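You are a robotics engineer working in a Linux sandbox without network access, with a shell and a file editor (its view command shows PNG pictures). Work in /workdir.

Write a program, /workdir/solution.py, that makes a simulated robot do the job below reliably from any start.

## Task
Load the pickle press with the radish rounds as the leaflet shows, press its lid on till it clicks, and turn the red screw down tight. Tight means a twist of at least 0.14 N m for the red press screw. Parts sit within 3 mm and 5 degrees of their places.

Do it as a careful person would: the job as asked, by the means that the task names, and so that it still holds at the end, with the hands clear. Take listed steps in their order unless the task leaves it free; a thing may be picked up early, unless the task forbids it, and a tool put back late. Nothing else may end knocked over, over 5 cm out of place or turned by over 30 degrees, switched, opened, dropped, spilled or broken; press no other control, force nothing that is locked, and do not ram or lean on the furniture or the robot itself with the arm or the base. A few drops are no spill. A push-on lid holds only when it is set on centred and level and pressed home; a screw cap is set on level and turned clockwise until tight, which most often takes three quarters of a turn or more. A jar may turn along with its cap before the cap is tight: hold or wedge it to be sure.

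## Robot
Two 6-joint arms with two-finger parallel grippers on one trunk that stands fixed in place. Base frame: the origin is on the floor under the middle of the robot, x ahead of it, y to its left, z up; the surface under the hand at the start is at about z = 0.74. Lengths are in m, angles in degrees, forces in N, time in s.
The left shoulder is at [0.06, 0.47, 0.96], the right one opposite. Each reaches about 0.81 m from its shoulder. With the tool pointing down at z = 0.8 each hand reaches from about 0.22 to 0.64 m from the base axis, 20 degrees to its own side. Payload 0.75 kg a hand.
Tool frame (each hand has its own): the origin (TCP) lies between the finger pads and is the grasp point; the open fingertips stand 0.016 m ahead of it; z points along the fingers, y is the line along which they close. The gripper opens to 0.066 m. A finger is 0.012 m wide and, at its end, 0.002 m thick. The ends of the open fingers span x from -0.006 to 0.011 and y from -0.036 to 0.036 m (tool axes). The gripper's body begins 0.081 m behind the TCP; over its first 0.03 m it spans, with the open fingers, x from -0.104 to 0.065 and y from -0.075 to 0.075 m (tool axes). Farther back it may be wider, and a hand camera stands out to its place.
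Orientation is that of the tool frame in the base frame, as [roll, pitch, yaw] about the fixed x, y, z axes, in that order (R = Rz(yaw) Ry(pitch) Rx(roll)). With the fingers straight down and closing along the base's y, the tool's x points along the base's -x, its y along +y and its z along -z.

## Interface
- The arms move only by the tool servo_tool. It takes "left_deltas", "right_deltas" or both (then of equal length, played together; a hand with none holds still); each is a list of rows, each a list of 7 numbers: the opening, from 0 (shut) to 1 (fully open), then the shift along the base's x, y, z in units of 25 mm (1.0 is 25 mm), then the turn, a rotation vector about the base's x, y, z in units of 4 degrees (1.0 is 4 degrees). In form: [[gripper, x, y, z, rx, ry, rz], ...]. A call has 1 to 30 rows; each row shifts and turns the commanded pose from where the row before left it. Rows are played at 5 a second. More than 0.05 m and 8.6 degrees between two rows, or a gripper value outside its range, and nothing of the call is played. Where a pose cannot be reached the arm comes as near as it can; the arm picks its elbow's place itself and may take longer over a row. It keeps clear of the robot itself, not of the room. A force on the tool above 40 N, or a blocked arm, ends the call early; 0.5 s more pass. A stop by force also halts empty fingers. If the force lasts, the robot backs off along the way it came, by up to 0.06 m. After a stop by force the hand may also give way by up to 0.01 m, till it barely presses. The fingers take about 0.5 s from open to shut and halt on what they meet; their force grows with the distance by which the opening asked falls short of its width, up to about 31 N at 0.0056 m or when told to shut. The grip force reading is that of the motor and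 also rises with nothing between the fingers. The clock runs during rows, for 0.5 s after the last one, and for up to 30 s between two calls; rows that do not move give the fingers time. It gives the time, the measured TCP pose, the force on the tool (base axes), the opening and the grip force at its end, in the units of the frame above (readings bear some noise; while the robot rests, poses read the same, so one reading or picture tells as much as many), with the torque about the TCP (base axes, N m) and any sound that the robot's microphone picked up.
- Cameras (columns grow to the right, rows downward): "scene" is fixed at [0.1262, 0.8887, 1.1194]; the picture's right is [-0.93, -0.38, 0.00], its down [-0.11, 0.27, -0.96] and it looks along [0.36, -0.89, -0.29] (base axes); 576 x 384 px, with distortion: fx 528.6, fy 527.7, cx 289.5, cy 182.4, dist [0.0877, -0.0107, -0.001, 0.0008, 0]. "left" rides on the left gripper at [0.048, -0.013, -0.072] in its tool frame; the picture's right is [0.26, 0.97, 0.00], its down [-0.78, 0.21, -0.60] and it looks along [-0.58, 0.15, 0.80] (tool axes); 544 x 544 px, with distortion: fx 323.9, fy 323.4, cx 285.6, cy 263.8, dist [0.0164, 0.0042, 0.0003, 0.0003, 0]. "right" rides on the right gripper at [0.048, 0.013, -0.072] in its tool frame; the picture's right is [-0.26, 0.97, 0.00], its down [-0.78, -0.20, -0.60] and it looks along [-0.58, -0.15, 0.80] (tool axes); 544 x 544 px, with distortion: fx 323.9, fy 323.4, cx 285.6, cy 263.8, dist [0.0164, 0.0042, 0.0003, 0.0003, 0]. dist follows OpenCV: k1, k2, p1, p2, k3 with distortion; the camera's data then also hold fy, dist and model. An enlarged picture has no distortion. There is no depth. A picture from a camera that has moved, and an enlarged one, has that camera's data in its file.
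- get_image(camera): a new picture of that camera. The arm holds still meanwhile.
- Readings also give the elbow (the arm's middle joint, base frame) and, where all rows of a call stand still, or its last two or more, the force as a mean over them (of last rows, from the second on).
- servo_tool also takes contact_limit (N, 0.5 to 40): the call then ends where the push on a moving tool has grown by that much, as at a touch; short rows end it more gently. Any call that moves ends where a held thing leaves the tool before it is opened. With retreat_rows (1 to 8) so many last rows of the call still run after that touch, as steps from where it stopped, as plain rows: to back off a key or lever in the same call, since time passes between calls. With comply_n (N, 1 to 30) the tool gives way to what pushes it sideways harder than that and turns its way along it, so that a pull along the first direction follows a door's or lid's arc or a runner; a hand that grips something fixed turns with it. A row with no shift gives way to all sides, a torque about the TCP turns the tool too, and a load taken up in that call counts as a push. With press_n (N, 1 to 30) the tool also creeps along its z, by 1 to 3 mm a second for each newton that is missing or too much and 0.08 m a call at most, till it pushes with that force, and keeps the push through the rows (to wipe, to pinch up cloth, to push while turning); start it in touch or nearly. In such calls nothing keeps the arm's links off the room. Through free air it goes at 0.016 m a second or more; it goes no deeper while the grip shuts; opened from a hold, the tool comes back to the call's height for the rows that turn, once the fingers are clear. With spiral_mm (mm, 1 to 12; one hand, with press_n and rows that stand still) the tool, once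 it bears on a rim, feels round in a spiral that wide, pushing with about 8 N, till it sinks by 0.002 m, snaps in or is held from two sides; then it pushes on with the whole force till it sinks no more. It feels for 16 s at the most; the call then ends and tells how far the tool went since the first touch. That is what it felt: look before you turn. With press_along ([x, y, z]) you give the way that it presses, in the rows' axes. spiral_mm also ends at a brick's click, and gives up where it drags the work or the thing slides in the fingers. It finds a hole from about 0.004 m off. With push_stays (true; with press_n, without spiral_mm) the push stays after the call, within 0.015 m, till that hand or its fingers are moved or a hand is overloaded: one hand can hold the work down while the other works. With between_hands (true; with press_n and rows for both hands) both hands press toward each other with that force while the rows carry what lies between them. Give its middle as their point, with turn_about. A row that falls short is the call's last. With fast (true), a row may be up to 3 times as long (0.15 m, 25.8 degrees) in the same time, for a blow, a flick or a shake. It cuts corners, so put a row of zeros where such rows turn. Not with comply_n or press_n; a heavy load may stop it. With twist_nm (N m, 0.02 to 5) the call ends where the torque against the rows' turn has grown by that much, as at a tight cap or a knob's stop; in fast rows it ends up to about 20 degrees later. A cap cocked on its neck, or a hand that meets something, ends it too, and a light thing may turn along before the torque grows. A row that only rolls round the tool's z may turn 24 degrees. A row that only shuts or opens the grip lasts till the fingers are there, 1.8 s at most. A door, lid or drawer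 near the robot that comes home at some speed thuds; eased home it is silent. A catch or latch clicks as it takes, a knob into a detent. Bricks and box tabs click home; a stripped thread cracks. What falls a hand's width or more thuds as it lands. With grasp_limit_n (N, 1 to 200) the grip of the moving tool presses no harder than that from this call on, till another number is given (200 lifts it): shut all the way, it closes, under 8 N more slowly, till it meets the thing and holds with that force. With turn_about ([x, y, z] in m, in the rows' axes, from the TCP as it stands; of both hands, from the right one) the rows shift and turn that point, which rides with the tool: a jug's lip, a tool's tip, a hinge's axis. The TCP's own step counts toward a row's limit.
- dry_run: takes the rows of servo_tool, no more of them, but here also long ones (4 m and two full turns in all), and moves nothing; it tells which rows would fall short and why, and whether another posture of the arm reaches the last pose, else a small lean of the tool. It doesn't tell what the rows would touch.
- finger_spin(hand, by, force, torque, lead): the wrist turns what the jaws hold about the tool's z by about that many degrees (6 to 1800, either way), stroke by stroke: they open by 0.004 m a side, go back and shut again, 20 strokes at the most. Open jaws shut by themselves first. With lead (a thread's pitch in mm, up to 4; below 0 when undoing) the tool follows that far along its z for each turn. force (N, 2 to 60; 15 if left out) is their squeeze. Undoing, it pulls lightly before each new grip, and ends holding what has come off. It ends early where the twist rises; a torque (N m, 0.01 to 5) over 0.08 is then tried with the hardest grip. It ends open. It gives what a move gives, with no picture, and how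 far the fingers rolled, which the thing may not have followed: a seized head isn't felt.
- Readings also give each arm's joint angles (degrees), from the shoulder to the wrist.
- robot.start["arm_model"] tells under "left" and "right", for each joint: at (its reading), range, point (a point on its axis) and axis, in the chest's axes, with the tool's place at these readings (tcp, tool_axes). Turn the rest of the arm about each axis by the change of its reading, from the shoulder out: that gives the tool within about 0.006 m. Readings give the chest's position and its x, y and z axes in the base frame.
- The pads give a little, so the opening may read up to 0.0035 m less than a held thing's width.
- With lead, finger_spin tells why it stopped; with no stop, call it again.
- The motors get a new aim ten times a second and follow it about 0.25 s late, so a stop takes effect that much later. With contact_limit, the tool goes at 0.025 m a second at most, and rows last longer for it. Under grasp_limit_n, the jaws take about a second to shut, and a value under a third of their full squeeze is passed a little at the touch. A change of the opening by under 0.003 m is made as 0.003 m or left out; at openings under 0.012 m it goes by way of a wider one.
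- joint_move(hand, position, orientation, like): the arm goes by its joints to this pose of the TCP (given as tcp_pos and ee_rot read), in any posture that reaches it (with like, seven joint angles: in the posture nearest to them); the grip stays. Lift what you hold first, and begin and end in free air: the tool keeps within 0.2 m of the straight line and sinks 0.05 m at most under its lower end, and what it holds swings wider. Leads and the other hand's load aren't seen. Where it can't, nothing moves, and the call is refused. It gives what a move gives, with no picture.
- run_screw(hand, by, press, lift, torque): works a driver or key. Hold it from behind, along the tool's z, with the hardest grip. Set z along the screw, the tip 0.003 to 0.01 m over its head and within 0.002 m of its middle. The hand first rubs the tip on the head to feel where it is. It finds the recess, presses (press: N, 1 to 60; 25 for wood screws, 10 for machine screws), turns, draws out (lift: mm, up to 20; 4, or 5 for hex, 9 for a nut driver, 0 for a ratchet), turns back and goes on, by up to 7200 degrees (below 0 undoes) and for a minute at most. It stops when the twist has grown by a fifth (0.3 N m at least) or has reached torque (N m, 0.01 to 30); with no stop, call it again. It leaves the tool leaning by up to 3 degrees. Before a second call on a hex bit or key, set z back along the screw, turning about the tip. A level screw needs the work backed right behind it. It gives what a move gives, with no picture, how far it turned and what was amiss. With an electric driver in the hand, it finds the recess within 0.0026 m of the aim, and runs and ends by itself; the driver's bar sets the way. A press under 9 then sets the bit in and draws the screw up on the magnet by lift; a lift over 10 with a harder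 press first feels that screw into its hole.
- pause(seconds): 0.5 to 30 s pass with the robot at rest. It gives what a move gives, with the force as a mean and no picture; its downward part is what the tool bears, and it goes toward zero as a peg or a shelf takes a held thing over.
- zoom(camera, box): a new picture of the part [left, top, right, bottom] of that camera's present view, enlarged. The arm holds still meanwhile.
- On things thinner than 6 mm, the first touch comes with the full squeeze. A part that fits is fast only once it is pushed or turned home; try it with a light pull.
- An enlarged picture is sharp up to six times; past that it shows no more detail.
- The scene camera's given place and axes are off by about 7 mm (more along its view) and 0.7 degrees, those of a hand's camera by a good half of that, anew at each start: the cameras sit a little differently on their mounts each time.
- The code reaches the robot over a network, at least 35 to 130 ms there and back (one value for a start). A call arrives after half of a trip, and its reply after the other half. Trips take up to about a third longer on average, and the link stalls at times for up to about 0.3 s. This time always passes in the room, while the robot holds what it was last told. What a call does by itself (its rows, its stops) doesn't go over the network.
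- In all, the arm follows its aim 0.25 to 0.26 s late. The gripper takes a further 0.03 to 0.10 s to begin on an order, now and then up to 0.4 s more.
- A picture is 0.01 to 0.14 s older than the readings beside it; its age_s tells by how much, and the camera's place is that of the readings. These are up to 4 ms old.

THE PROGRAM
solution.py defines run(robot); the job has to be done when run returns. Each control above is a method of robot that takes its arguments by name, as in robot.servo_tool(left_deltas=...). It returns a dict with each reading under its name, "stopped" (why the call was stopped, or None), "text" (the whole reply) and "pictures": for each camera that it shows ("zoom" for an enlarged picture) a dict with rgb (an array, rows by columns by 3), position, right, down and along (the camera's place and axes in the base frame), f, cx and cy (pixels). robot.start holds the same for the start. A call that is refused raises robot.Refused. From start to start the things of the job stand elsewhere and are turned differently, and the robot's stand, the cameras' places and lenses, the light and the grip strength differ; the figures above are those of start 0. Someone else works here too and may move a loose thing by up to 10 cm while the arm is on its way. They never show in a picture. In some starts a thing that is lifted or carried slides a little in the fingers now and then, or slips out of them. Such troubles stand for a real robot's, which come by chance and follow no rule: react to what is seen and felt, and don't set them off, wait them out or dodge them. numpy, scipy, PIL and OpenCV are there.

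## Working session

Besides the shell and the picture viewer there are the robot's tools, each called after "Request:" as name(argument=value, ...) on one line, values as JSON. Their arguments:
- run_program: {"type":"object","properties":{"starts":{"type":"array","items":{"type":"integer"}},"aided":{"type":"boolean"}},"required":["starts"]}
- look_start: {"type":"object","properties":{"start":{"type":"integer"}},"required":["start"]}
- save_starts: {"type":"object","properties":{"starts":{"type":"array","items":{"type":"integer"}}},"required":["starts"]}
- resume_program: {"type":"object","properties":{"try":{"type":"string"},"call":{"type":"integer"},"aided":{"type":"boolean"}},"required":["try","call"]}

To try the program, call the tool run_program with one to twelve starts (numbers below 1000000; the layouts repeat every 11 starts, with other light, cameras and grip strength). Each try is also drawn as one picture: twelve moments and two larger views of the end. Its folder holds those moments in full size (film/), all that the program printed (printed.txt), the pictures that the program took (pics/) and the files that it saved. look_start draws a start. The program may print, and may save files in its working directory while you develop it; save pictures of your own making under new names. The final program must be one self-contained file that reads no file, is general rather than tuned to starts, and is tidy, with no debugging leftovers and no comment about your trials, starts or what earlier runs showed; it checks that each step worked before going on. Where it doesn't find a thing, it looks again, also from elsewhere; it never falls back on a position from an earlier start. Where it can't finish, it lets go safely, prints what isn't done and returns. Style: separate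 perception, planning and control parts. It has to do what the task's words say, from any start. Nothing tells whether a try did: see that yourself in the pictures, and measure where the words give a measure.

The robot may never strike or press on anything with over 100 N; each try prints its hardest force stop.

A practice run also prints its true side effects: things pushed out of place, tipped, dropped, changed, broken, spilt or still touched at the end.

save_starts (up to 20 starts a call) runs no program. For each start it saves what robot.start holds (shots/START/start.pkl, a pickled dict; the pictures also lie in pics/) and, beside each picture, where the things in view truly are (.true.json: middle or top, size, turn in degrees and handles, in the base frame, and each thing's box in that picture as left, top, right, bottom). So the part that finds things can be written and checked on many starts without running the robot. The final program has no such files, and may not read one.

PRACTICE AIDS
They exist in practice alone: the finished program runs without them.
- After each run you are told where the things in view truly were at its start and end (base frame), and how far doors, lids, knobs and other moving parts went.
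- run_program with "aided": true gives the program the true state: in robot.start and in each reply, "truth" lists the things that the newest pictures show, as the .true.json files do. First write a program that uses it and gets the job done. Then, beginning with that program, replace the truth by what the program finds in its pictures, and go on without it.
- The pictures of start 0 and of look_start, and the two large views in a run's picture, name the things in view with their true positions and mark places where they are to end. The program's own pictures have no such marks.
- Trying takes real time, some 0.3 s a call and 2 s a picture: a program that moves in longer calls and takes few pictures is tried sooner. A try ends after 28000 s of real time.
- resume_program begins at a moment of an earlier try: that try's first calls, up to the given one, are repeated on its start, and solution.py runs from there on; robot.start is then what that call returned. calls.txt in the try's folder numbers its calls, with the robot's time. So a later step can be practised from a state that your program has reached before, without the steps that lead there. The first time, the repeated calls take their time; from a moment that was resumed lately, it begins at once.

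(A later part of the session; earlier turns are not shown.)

```bash
cd /workdir && ls src dev runs | head -150 && wc -l src/*.py
```

```text
dev:
acc.py
again.py
arm1.py
arm2.py
base.py
cal1.py
cal2.py
cal3.py
calls.py
case.py
chaos.py
chk.py
creep.py
drags.py
drift.py
e1.py
e10.py
e11.py
e12.py
e13.py
e14.py
e15.py
e16.py
e17.py
e18.py
e19.py
e2.py
e20.py
e3.py
e4.py
e5.py
e6.py
e7.py
e8.py
e9.py
ed.py
explib.py
fin.py
fin2.py
findat.py
fing.py
fing2.py
fing3.py
full.py
getsurvey.py
io_.py
kin.py
lag.py
lib.py
logged.py
mk.py
mounts.py
moves.py
phase.py
phases.py
pics.py
plot.py
rad1.py
replay.py
replay2.py
res.sh
series.py
shapes0.py
show.sh
shutan.py
shuttest.py
skewtest.py
slips.py
st.py
strokes.py
sum.sh
sv.py
sweep.py
sweep2.py
t1.py
t10.py
t11.py
t12.py
t2.py
t3.py
t4.py
t5.py
t6.py
t7.py
t8.py
t9.py
tight.py
tight2.py
tight3.py
tl.py
var.py

runs:
002_start0
003_start7
004_start0
004_start11
005_start0
006_start0
006_start100
006_start101
006_start102
006_start103
006_start104
006_start105
006_start106
006_start107
006_start108
006_start109
007_start0
008_start103
009_start0
010_start0
011_start0
012_start0
013_start0
013_start103
013_start107
014_start0
015_start0
016_start0
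016_start103
017_start0
018_start0
019_start0
020_start0
021_start0
022_start0
023_start0
024_start0
025_start0
026_start0
027_start0
027_start3
027_start5
027_start7
028_start5
029_start0
030_start110
030_start111
030_start112
030_start113
030_start114
030_start115
030_start116
030_start117
030_start118
030_start119
030_start120
    33 src/0_head.py
   163 src/a_geometry.py
   185 src/b_models.py
   229 src/c_vision.py
   115 src/d_search.py
   126 src/e_world.py
   208 src/ee_eyes.py
   366 src/f_plan.py
   204 src/g_arm.py
   258 src/h_job.py
   398 src/i_steps.py
  2285 total
```

```bash
cd /workdir && cat src/h_job.py
```

```text
# ----------------------------------------------------------------------------
# Control, part 2: looking, taking and setting down
# ----------------------------------------------------------------------------
class Worker:
    """The two arms and their cameras, with the skills that every step needs."""
    BACKDROPS = [(0.39, 0.42, 45), (0.27, 0.42, 30), (0.42, 0.30, 48)]
    SURVEY = [(0.24, 0.17), (0.36, 0.06), (0.46, 0.17)]
    WIDER_SURVEY = [(0.22, 0.02), (0.24, 0.31), (0.38, 0.31), (0.52, 0.31), (0.38, 0.17)]
    PARTS = ("lid", "plate", "rack", "tub", *RADISHES, "screw")
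    HEAPED = np.array([0, 12, 28, 43, 58, 71]) * MM
    SIDES = np.array([(18, 0), (28, 45), (28, -45)]) * DEG
    SLID, PUSHED = sigmas(4, 8), sigmas((5, 5, 0), (0, 0, 4))

    def __init__(self, robot):
        self.world = World({hand: Chain(robot.start["arm_model"][hand],
                                        robot.start["chest position"]) for hand in HANDS})
        self.arms = {hand: Arm(robot, self.world, hand) for hand in HANDS}
        self.eyes = Eyes(robot, self.world)
        self.planner = Planner(self.world)
        self.losses = collections.Counter()

    def overhead(self, hand, x, y, tilt=0.0):
        """A pose high over the table, y to the hand's own side."""
        side = np.sign(self.world.chains[hand].shoulder[1])
        return tool_pose([x, side * y, TABLE + 0.27], 0.0, tilt)

    def travel(self, hand, target):
        arm = self.arms[hand]
        path = self.planner.route(hand, arm.angles, target)
        if self.planner.gap(hand, path) < ARM_ROOM:
            self.park(other(hand))
        arm.follow(path)

    def park(self, hand):
        arm = self.arms[hand]
        arm.follow(self.planner.route(hand, arm.angles, self.overhead(hand, 0.27, 0.42, 30 * DEG)))

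    def look(self, hand, names=None, around=None, loose=None):
        """Take a picture and track the parts in it; tell which were seen, missed or hidden.

        A held part may have slid a little, and so may the loose one.
        """
        view = self.eyes.view(hand, around)
        return {name: view.retrack(name, self.SLID)
                if name == loose or self.world.parent[name] in HANDS else view.track(name)
                for name in names or self.world.uncovered()}

    def calibrate(self, hand):
        """Learn how the camera sits on the hand, from the fingers against a clear background."""
        self.arms[hand].opening, sights = 30 * MM, []
        for x, y, tilt in self.BACKDROPS:
            self.travel(hand, self.overhead(hand, x, y, tilt * DEG))
            view = self.eyes.view(hand)
            sights.append((view.fingers(), view))
            if sights[-1][0].clarity > 0.86:
                break
        fit, view = max(sights, key=lambda sight: sight[0].clarity)
        if fit.share < 0.6:
            raise Unfinished(f"the {hand} camera doesn't show its fingers")
        view.accept(hand, fit)
        self.arms[hand].opening = Gripper.OPEN
        self.park(hand)

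    def missing(self):
        return [name for name in self.PARTS if name not in self.world.value]

    def search(self, hand, target, levels=(0.0,)):
        """Look from there, and search the picture for the parts that are missing."""
        self.arms[hand].opening = Gripper.OPEN
        self.travel(hand, target)
        view = self.eyes.view(hand)
        for name in self.world.uncovered():
            view.track(name)
        for _, group in itertools.groupby(self.missing(), kind_of):
            for name in group:
                if not view.find(name, levels):
                    break

    def survey(self, levels=(0.0,)):
        """Look over the table until every part has been found."""
        free = [hand for hand in HANDS if not self.world.held(hand)]
        for places in (self.SURVEY, self.WIDER_SURVEY):
            for hand, place in itertools.product(free, places):
                if self.missing() or places is self.SURVEY and len(levels) == 1:
                    self.search(hand, self.overhead(hand, *place), levels)
        if self.missing():
            raise Unfinished(f"can't find the {', '.join(self.missing())}")

    def nearest_free(self, point):
        return sorted((hand for hand in HANDS if not self.world.held(hand)),
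                      key=lambda hand: np.linalg.norm(point - self.world.chains[hand].shoulder))

    def relocate(self, name):
        """Find a part again: near its old place first, then anywhere, also on top of others.

        Each time that a part is lost, it is looked at from another side.
        """
        places = np.r_[self.world.frame(name)[:2, 3], TABLE], self.world.frame("tub")[:3, 3]
        side = self.SIDES[self.losses[name] % len(self.SIDES)]
        self.losses[name] += 1
        self.world.forget(name)
        for place, distance in zip(places, (0.33, 0.25)):
            for hand in self.nearest_free(place):
                self.search(hand, self.planner.viewpoint(hand, place, distance, *side), self.HEAPED)
                if not self.missing():
                    return
        self.survey(self.HEAPED)

    def relocate_tub(self):
        """Find the tub again, by its lid once that is on; what it holds has gone with it."""
        world, before = self.world, self.world.frame("tub")
        inside = {name: world.value[name] for name in world.parts() if world.parent[name] == "tub"}
        sign, level = ("lid", LEVELS["lid"]) if "lid" in inside else ("tub", 0.0)
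        world.forget("tub")
        for hand, slant in itertools.product(self.nearest_free(before[:3, 3]), (18, 35, 5)):
            self.arms[hand].opening = Gripper.OPEN
            self.travel(hand, self.planner.viewpoint(hand, before[:3, 3], 0.36, slant * DEG))
            if self.eyes.view(hand).find(sign, [level]):
                found = world.frame(sign)
                turn = wrap(yaw_of(found) - yaw_of(before), np.pi / 2)
                world.set("tub", pose([*found[:2, 3], TABLE], rz(turn) @ before[:3, :3]),
                          sigmas((2, 2, 0.15), (0.08, 0.08, 1)))
                for name, T in inside.items():
                    world.set(name, T, sigmas(0.7, 0.7), "tub")
                self.look(hand)
                return
        raise Unfinished("can't find the tub any more")

    def watch(self, hand, names):
        """Let the other hand's camera see the tub and what is done there."""
        arm = self.arms[other(hand)]
        post = self.planner.lookout(arm.hand, carry(self.world.frame("tub"), RIM * UP))
        if np.linalg.norm(offset(post, arm.pose)[:3]) > 0.02:
            arm.opening = Gripper.OPEN
            arm.follow(self.planner.route(arm.hand, arm.angles, post))
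        return self.look(arm.hand, names, around=names[0])

    def hover(self, hand, target):
        """Go to a pose over the tub, and make sure that the tub is there; target tells the pose."""
        world = self.world
        sign = "lid" if world.lidded() else "tub"
        for _ in range(3):
            self.travel(hand, target())
            world.loosen("tub", sigmas((1, 1, 0), (0, 0, 0.7)))
            if world.held(hand):
                world.loosen(world.held(hand), sigmas(0.7, 1.5))
            if self.look(hand)[sign] or self.watch(hand, [sign])[sign]:
                return
            world.loosen("tub", self.PUSHED)
            if not self.watch(hand, [sign])[sign]:
                self.park(hand)
                self.relocate_tub()
        raise Unfinished("the tub doesn't stay in sight")

    def inspect(self, hand, names):
        """Look into the tub from above, with the nearer hand if none is named."""
        hand = hand or self.nearest_free(self.world.frame("tub")[:3, 3])[0]
        self.arms[hand].opening = Gripper.OPEN
        self.hover(hand, lambda: self.planner.viewpoint(
            hand, carry(self.world.frame("tub"), 0.03 * UP), 0.22, 15 * DEG))
        return self.look(hand, names)

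    def grip(self, name, transfer):
        """Come down on a part, looking at it twice, and shut the fingers."""
        world, hand, grip = self.world, transfer.hand, transfer.grip
        arm = self.arms[hand]

        def target():
            return world.frame(name) @ transfer.grasp

        arm.opening = min((grip.width + 14) * MM, Gripper.OPEN)
        self.travel(hand, raised(target(), 0.05))
        world.loosen(name, sigmas((1.5, 1.5, 0), (0, 0, 0 if name in RADISHES else 1.5)))
        if not self.look(hand, loose=name)[name]:
            raise Setback(f"the {name} is not where it was")
        arm.glide(raised(target(), 0.03), raised(target(), 0.008))
        if self.look(hand, [name], loose=name)[name] is False:
            raise Setback(f"the {name} is not between the fingers")
        arm.settle(target(), across=1.5 * MM)
        if arm.reached(target(), 4 * MM):
            arm.shut(grip.force)
        if arm.opening or abs(arm.width / MM - grip.width + 1.5) > 1.5 + 0.15 * grip.width:
            raise Setback(f"the fingers couldn't close on the {name}")

    def take(self, name, transfer):
        """Grip a part and lift it."""
        world, hand, grip = self.world, transfer.hand, transfer.grip
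        arm = self.arms[hand]
        if not np.isfinite(transfer.cost):
            raise Setback(f"no hand can bring the {name} to its place")
        try:
            self.grip(name, transfer)
        except Setback:
            self.planner.blocked.append(world.frame(name) @ transfer.grasp)
            raise
        if grip.kind in ("rack", "plate", "lid") and world.frame(name)[2, 3] < TABLE + 2 * MM:
            self.planner.vacant.append(world.frame(name)[:2, 3])
        world.attach(name, hand)
        world.loosen(name, sigmas(1.5, 3))
        arm.glide(raised(arm.pose, 0.04))
        self.look(hand, [name])

    def release(self, hand, name, grip, parent):
        arm = self.arms[hand]
        self.world.attach(name, parent)
        arm.open(arm.gripped + (1.3 + 2 * grip.gap) * MM)
        arm.glide(raised(arm.pose, 0.06))

    def put_down(self, hand, grip, stop=None):
        """Set the held part down at a stop on its way."""
        world, arm, name = self.world, self.arms[hand], self.world.held(hand)
        seat = self.planner.rest(hand, name, grip, stop)
        self.travel(hand, raised(seat @ world.frame(hand, name), 0.03))
        self.look(hand)
        seat = self.planner.rest(hand, name, grip, seat if name == "screw" else stop)
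        tool = seat @ world.frame(hand, name)
        if np.linalg.norm(offset(raised(tool, 0.03), arm.pose)[:3]) > 0.01:
            self.travel(hand, raised(tool, 0.03))
        arm.glide(raised(tool, 0.008), tool, free=False)
        self.release(hand, name, grip, None)
        world.loosen(name, sigmas(2, 4))
        if not self.look(hand, [name], loose=name)[name]:
            self.relocate(name)

    def set_aside(self, name, transfer):
        self.take(name, transfer)
        self.put_down(transfer.hand, transfer.grip, transfer.stop)

    def fetch(self, name, goal):
        """Get the part into a hand, in a grip that suits its goal in the tub."""
        for _ in range(5):
            transfer = self.planner.transfer(
                name, self.planner.arriving(name, self.world.frame("tub") @ goal))
            if transfer.stop is None:
                self.take(name, transfer)
                return transfer
            self.set_aside(name, transfer)
        raise Unfinished(f"the {name} doesn't come to lie so that it can be taken")

    def seat(self, name, transfer, goal):
        """The held part's pose in the tub that suits its grip."""
        tub = self.world.frame("tub")
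        cost, seat = self.planner.seat(transfer.hand, name, transfer.grip, tub @ goal)
        if not np.isfinite(cost):
            raise Setback(f"the {name} sits badly in the fingers")
        return inverse(tub) @ seat

    def let_go(self):
        """Put down what the hands hold, open them and lift them clear."""
        for hand, arm in self.arms.items():
            name = self.world.held(hand)
            if arm.push:
                arm.bear_down(arm.pose, 0.0)
            if name:
                self.put_down(hand, GRIPS[kind_of(name)]._replace(width=arm.width / MM + 1.5))
            elif arm.pose[2, 3] < TABLE + 0.14:
                arm.open(max(arm.width + 6 * MM, arm.opening))
                arm.glide(raised(arm.pose, 0.06), free=False)
```

```bash
cd /workdir && cat src/i_steps.py
```

```text
# ----------------------------------------------------------------------------
# Control, part 3: the steps of the job
# ----------------------------------------------------------------------------
class Job(Worker):
    """The leaflet's steps, each with its check."""
    DROP, LANDED = 5 * MM, sigmas((2.5, 2.5, 0.5), (1, 1, 0.1))
    FUNNELS = {"rack": (8 * DEG, -1.3 * MM), "plate": (8 * DEG, -0.3 * MM),
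               "lid": (4 * DEG, -1.3 * MM)}
    # Twists (N m): the most while the screw runs free, the least that counts, and the aim.
    FREE_TWIST, FIRM_TWIST, TIGHT_TWIST = 0.12, 0.2, 0.32
    # The fingers close on the knob slowly (N), since a jerk of the tub shifts the rounds in it.
    GENTLY = (2, 6, 200)

    def steps(self):
        return [("find the parts", self.prepare),
                ("put the rack in", lambda: self.repeat(self.insert, "rack")),
                ("lay the radish rounds on it", self.load_rounds),
                ("put the plate on them", lambda: self.repeat(self.cover_rounds, "plate")),
                ("see that the screw stays in reach", lambda: self.repeat(self.lay_out, "screw")),
                ("set the lid on", lambda: self.repeat(self.insert, "lid")),
                ("press the lid on", lambda: self.repeat(self.press_lid, "lid")),
                ("stand the screw in the lid", lambda: self.repeat(self.stand_screw, "screw")),
                ("turn the screw tight", lambda: self.repeat(self.tighten, "screw"))]

    def prepare(self):
        for hand in HANDS:
            self.calibrate(hand)
        self.survey()
        self.planner.clutter = self.eyes.clutter()

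    def repeat(self, step, name, *arguments):
        """Try a step; after a setback, let go, find the part again and try anew."""
        for _ in range(6):
            try:
                return step(name, *arguments)
            except Setback as setback:
                print(f"{setback}; trying again")
                self.recover(name)
        raise Unfinished(f"too much went wrong with the {name}")

    def recover(self, name):
        for _ in range(3):
            try:
                self.let_go()
                if name not in self.world.value:
                    self.survey(self.HEAPED)
                elif self.world.parent[name] is None:
                    self.relocate(name)
                return
            except Setback as setback:
                print(f"{setback}; trying again")

    def insert(self, name):
        """Lower one of the square parts into the tub's mouth."""
        world = self.world
        turn = yaw_of(world.frame(name, "tub"))
        goal = pose(LEVELS[name] * UP, rz(turn - wrap(turn, np.pi / 2)))
        transfer = self.fetch(name, goal)
        hand, arm = transfer.hand, self.arms[transfer.hand]
        seat = self.seat(name, transfer, goal)

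        def way():
            tub = world.frame("tub")
            poses = funnel(tub @ seat, tub, arm.chain.bearing(tub[:3, 3]), *self.FUNNELS[name])
            return [T @ world.frame(hand, name) for T in poses]

        for _ in range(3):
            self.hover(hand, lambda: raised(way()[0], 0.025))
            self.watch(hand, ["tub", name])
            arm.glide(way()[0])
            self.watch(hand, ["tub", name])
            self.look(hand, [name, "tub"])
            arm.glide(way()[1], step=3 * MM, free=False)
            arm.glide(*way()[2:5], step=2 * MM, free=False)
            if arm.reached(way()[4], 4 * MM):
                arm.glide(way()[5], step=3 * MM, free=False)
                world.loosen(name, sigmas(1, 2))
                self.look(hand, [name])
                if self.rests(name, seat, 3.5 * MM, 3 * DEG):
                    break
            arm.glide(raised(arm.pose, 0.02), free=False)
        else:
            raise Setback(f"the {name} doesn't go into the tub")
        self.release(hand, name, transfer.grip, "tub")
        world.set(name, seat, sigmas((0.3, 0.3, 1) if name == "lid" else 1, 1), "tub")
        world.loosen("tub", self.PUSHED / 2)
        if self.inspect(hand, [name])[name] is False or not self.rests(name, seat, 3 * MM, 3 * DEG):
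            world.attach(name, None)
            raise Setback(f"the {name} doesn't lie level in the tub")

    def rests(self, name, seat, slack, tilt):
        """Whether the part is level and as deep in the tub as its seat."""
        T = self.world.frame(name, "tub")
        return abs(T[2, 3] - seat[2, 3]) < slack and tilt_of(T) < tilt

    def place_of(self, quarter):
        """A round's place in the tub; it goes half by the rack, which has a little play there."""
        return pose([*(quarter + 0.5 * self.world.value["rack"][:2, 3]), LEVELS["radish"]])

    def free_quarters(self, name=None):
        """The quarters that hold no round, or only the named one."""
        taken = [self.world.frame(part, "tub")[:2, 3] for part in RADISHES
                 if part != name and self.world.parent[part] == "tub"]
        return [q for q in QUARTERS if all(np.linalg.norm(q - t) > 20 * MM for t in taken)]

    def load_rounds(self):
        world, rounds = self.world, list(RADISHES)
        while rounds:
            quarters = self.free_quarters()
            index, quarter = self.planner.next_round(rounds, [
                world.frame("tub") @ raised(self.place_of(q), self.DROP) for q in quarters])
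            self.repeat(self.lay_round, rounds.pop(index), quarters[quarter])

    def cover_rounds(self, name):
        """Put the plate on the rounds, once all four are seen to be in place."""
        world = self.world
        if np.abs(world.frame(name, "tub")[:2, 3]).max() < INSIDE + 30 * MM:
            self.set_aside(name, self.planner.transfer(name, self.planner.arriving(
                name, raised(world.frame("tub"), LEVELS[name])), straight=False))
        for part in RADISHES:
            world.loosen(part, sigmas((1.5, 1.5, 0), 0))
        for part, seen in self.inspect(None, RADISHES).items():
            if not (seen and self.in_place(part, 1.7 * MM)):
                self.repeat(self.lay_round, part, self.quarter_of(part))
        self.insert(name)

    def lay_round(self, name, quarter):
        """Bring a round to the quarter, unless it is down in the tub, and straighten it there."""
        world = self.world
        if world.parent[name] is None and self.fallen_in(name):
            world.attach(name, "tub")
        elif world.parent[name] is None:
            self.bring_round(name, raised(self.place_of(quarter), self.DROP))
            world.set(name, self.place_of(quarter), self.LANDED, "tub")
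        for slack in np.linspace(1.2, 2.4, 7) * MM:
            if not self.inspect(None, [name])[name]:
                world.attach(name, None)
                raise Setback(f"the {name} doesn't lie flat in its quarter")
            if self.in_place(name, slack):
                return
            place = self.place_of(self.quarter_of(name))
            flat = self.rests(name, place, 3 * MM, 6 * DEG)
            self.drag(name, place)
            if not flat:
                world.set(name, place, self.LANDED, "tub")
        raise Setback(f"the {name} is still off its place")

    def bring_round(self, name, goal):
        world, transfer = self.world, self.fetch(name, goal)
        hand, arm = transfer.hand, self.arms[transfer.hand]

        def tool(height):
            return raised(world.frame("tub") @ seat @ world.frame(hand, name), height)

        seat = self.seat(name, transfer, goal)
        self.hover(hand, lambda: tool(0.07))
        seat = self.seat(name, transfer, goal)
        arm.glide(tool(0.05), tool(0.022))
        self.look(hand)
        arm.glide(tool(0.012), tool(0.0), step=3 * MM)
        world.loosen(name, sigmas(0.7, 2))
        self.look(hand)
        arm.settle(tool(0.0), across=0.8 * MM)
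        self.release(hand, name, transfer.grip, "tub")

    def fallen_in(self, name):
        """Whether a round lies in the tub, where the fingers can't get round it."""
        T = self.world.frame(name, "tub")
        if np.abs(T[:2, 3]).max() > INSIDE or self.world.upset(name):
            return False
        return T[2, 3] < 25 * MM or self.planner.taking(
            name, GRIPS["radish"], self.world.frame(name)).min() > 8

    def quarter_of(self, name):
        """The free quarter that a round in the tub lies in, or leans into."""
        T = self.world.frame(name, "tub")
        toward = T[:2, 3] + 30 * MM * T[:2, 2]
        return min(self.free_quarters(name), key=lambda quarter: np.linalg.norm(quarter - toward))

    def in_place(self, name, slack):
        """Whether a round lies flat and that near to its place."""
        place = self.place_of(self.quarter_of(name))
        miss = np.linalg.norm(offset(self.world.frame(name, "tub"), place)[:2])
        return miss < slack and self.rests(name, place, 3 * MM, 6 * DEG)

    def drag(self, name, place):
        """Slide a round to its place, with the fingertips resting on its top.

        The hand's aim leads it more and more, until the round is seen to follow.
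        """
        world, width = self.world, 14 * MM
        inward = world.frame("tub")[:3, :2] @ unit(-place[:2, 3]) @ world.frame(name)[:3, :2]
        hand, tool = self.planner.pointing(
            carry(world.frame(name), np.r_[5 * inward, 22] * MM), width, name)
        arm, tool = self.arms[hand], inverse(world.frame("tub")) @ tool
        arm.opening = width
        self.hover(hand, lambda: raised(world.frame("tub") @ tool, 0.05))
        arm.glide(raised(world.frame("tub") @ tool, 0.005))
        arm.glide(world.frame("tub") @ tool, free=False)
        arm.bear_down(arm.pose, 4.0)
        aim, touch = arm.pose, world.frame(hand, name)
        for _ in range(20):
            world.loosen(name, sigmas((1.5, 1.5, 0), 0))
            self.look(hand)
            miss = offset(world.frame("tub") @ place, world.frame(name))[:2]
            slip = offset(world.frame(hand, name), touch)[:2]
            if np.linalg.norm(miss) < 0.7 * MM or np.linalg.norm(slip) > 8 * MM:
                break
            here = arm.pose
            lead = max(offset(aim, here)[:2] @ unit(miss), 0) + 0.6 * min(np.hypot(*miss), 3 * MM)
            aim = shifted(here, min(lead, 7 * MM) * unit(miss))
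            arm.glide(aim, free=False)
            world.value[name] = shifted(
                world.value[name], offset(arm.pose, here)[:2] @ world.frame("tub")[:2, :2])
        arm.bear_down(arm.pose, 0.0)
        arm.glide(raised(arm.pose, 0.05))
        world.loosen(name, sigmas((1.5, 1.5, 0), 0))

    def lay_out(self, name):
        transfer = self.planner.early_transfer()
        if transfer:
            self.set_aside(name, transfer)

    def press_lid(self, name):
        """Press beside the lid's boss with both fingertips, harder and harder, till it clicks."""
        world, width = self.world, 52 * MM
        hand, tool = self.planner.pointing(carry(world.frame(name), 11.9 * MM * UP), width, name)
        arm, tool = self.arms[hand], inverse(world.frame("tub")) @ tool
        arm.opening = width
        self.hover(hand, lambda: raised(world.frame("tub") @ tool, 0.035))
        tool = world.frame("tub") @ tool
        arm.settle(raised(tool, 0.003))
        arm.heard = None
        for force in range(12, 45, 4):
            if arm.bear_down(tool, force) or arm.heard:
                break
        clicked = arm.heard
        arm.bear_down(tool, 0.0)
        arm.glide(raised(tool, 0.04))
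        if not clicked:
            raise Setback("the lid didn't click")

    def screw_pose(self, height):
        return pose([*self.world.frame("lid", "tub")[:2, 3], height])

    def stand_screw(self, name):
        """Set the screw into the lid's hole, where it stands on its thread."""
        world, goal = self.world, self.screw_pose(LEVELS[name])
        transfer = self.fetch(name, goal)
        hand, arm = transfer.hand, self.arms[transfer.hand]

        def tool(height):
            return raised(world.frame("tub") @ seat @ world.frame(hand, name), height)

        for _ in range(3):
            seat = self.seat(name, transfer, goal)
            self.hover(hand, lambda: tool(0.053))
            seat = self.seat(name, transfer, self.screw_pose(LEVELS[name]))
            arm.glide(tool(0.032))
            self.watch(hand, [name, "lid"])
            self.look(hand)
            arm.settle(tool(0.031))
            arm.glide(tool(0.012), step=2 * MM, free=False)
            if arm.reached(tool(0.012), 10 * MM):
                arm.glide(tool(0.001), step=3 * MM, free=False)
                world.loosen(name, sigmas(1, 3))
                self.look(hand, [name])
                if self.rests(name, seat, 5 * MM, 6 * DEG):
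                    break
            arm.glide(raised(arm.pose, 0.03), free=False)
        else:
            raise Setback("the screw doesn't go into the lid")
        self.release(hand, name, transfer.grip, "tub")
        world.set(name, self.screw_pose(LEVELS[name]) @ pose(rotation=rz(yaw_of(
            world.frame(name, "tub")))), sigmas((0.4, 0.4, 1), (0.7, 0.7, 6)), "tub")
        if not self.inspect(hand, [name])[name]:
            world.attach(name, None)
            raise Setback("the screw doesn't stand in the lid")

    def tighten(self, name):
        """Turn the screw down stroke by stroke, looking at it and at the lid after each.

        It is tight when it resists and is seen to be home. If it seems a little
        short of that, it has to resist again in a new grip.
        """
        world = self.world
        hand = self.planner.turning_hand()
        if hand is None:
            raise Unfinished("no hand can turn the screw")
        arm, resisted, pushed = self.arms[hand], 0, np.zeros(2)

        def to_go():
            return world.frame(name, "lid")[2, 3] - SCREW_HOME

        arm.opening = Gripper.OPEN
        self.hover(hand, lambda: raised(self.planner.knob_grasp(hand), 0.025))
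        stand = world.frame("tub")
        for _ in range(16):
            pushed += self.seize_knob(hand, -pushed)
            start, back = arm.angles[5], offset(stand, world.frame("tub"))[:2]
            twist = self.stroke(arm, min(0.5 * np.hypot(*back), 4 * MM) * unit(back),
                                far=to_go() > 1.9 * MM)
            resisted = resisted + 1 if twist > self.FIRM_TWIST else 0
            turned = arm.angles[5] - start
            world.value[name] = world.value[name] @ pose(-turned / 2 / np.pi * PITCH * UP,
                                                         rz(-turned))
            world.loosen(name, sigmas((0, 0, 0.5), (0, 0, 5)))
            self.leave_knob(hand)
            arm.roll(-(arm.angles[5] + 130 * DEG), 7.5 * DEG)
            if not all(self.look(hand, ["lid", name], loose=name).values()):
                raise Setback("the screw or the lid is not where it was")
            if resisted and to_go() < min(resisted, 3) * 0.5 * MM:
                return
        raise Unfinished("the screw doesn't get tight")

    def seize_knob(self, hand, wanted):
        """Shut the fingers on the knob, and tell how far that has pushed the tub.

        The rounds lag behind a tub that is pushed, so the grip is set off to
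        the side that undoes earlier pushes.
        """
        world, arm = self.world, self.arms[hand]
        arm.glide(raised(self.planner.knob_grasp(hand), 0.002))
        self.look(hand)
        tool, before = self.planner.knob_grasp(hand), world.frame("tub")
        line = tool[:2, 1]
        arm.settle(shifted(tool, np.clip(0.8 * wanted @ line, -2 * MM, 2 * MM) * line),
                   across=1.3 * MM, upright=2.2 * MM, closing=0.5 * MM)
        for force in self.GENTLY:
            arm.shut(force)
        if abs(arm.width - 45 * MM) > 4 * MM:
            raise Setback("the fingers didn't close on the screw's knob")
        world.loosen("tub", sigmas((2, 2, 0), (0, 0, 1)))
        self.look(hand, ["lid"])
        return offset(world.frame("tub"), before)[:2]

    def leave_knob(self, hand):
        """Open and lift the fingers; a knob that follows one of them is freed by a light grip."""
        world, arm = self.world, self.arms[hand]
        arm.bear_down(arm.pose, 0.0)
        arm.open(Gripper.OPEN)
        for _ in range(3):
            world.loosen("tub", sigmas((4, 4, 0), (0, 0, 3)))
            self.look(hand, ["lid"])
            if abs((world.frame("screw", hand) @ KNOB)[1, 3]) < 6 * MM:
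                break
            arm.shut(self.GENTLY[0])
            arm.open(Gripper.OPEN)
        arm.glide(raised(arm.pose, 0.012))
        world.loosen("tub", sigmas((1.5, 1.5, 0), (0, 0, 2)))

    def stroke(self, arm, lean, far):
        """Turn the gripped knob, briskly while it runs free and far from home, else by steps.

        Bearing down on the knob keeps the tub from turning along, but the
        fingers slide off if the push nears their squeeze. The push leans by a
        step against the tub's creeping. Tells the twist with which the knob
        resisted, at the end or for a while: none if the wrist's stroke ran out.
        """
        push, pace, twists = 0.65 * arm.squeeze, (7 if far else 2.5) * DEG, [0.0]

        def going():
            return (arm.width > arm.gripped - 1.5 * MM and arm.angles[5] < 150 * DEG
                    and twists[-1] < self.TIGHT_TWIST)

        while going() and len(twists) < 36:
            arm.bear_down(shifted(arm.pose, lean), push)
            for _ in range(4):
                if going():
                    more = min(self.TIGHT_TWIST + 0.07 - arm.twist, 0.28)
                    arm.roll(more / arm.ROLL_STIFFNESS, DEG)
                    if far and len(twists) <= 4:
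                        arm.idling.append(arm.torque)
                    twists.append(arm.twist if going() else 0.0)
            while going() and len(twists) < 16 and arm.twist < self.FREE_TWIST:
                if arm.roll(min(155 * DEG - arm.angles[5], 14 * pace), pace, twist_nm=0.1):
                    break
        lasting = np.convolve(twists, np.ones(6) / 6).max()
        return max(lasting, *twists[-4:]) if arm.angles[5] < 150 * DEG else 0.0


def run(robot):
    job = Job(robot)
    steps = job.steps()
    try:
        while steps:
            steps[0][1]()
            steps.pop(0)
    except (Unfinished, Setback, robot.Refused) as trouble:
        print(f"Stopped: {trouble}. Not done: {'; '.join(title for title, _ in steps)}.")
    else:
        print("The press is loaded, its lid has clicked and the screw is tight.")
    try:
        job.let_go()
        for hand in HANDS:
            job.park(hand)
    except (Unfinished, Setback, robot.Refused) as trouble:
        print(f"The hands may not be clear: {trouble}.")
```

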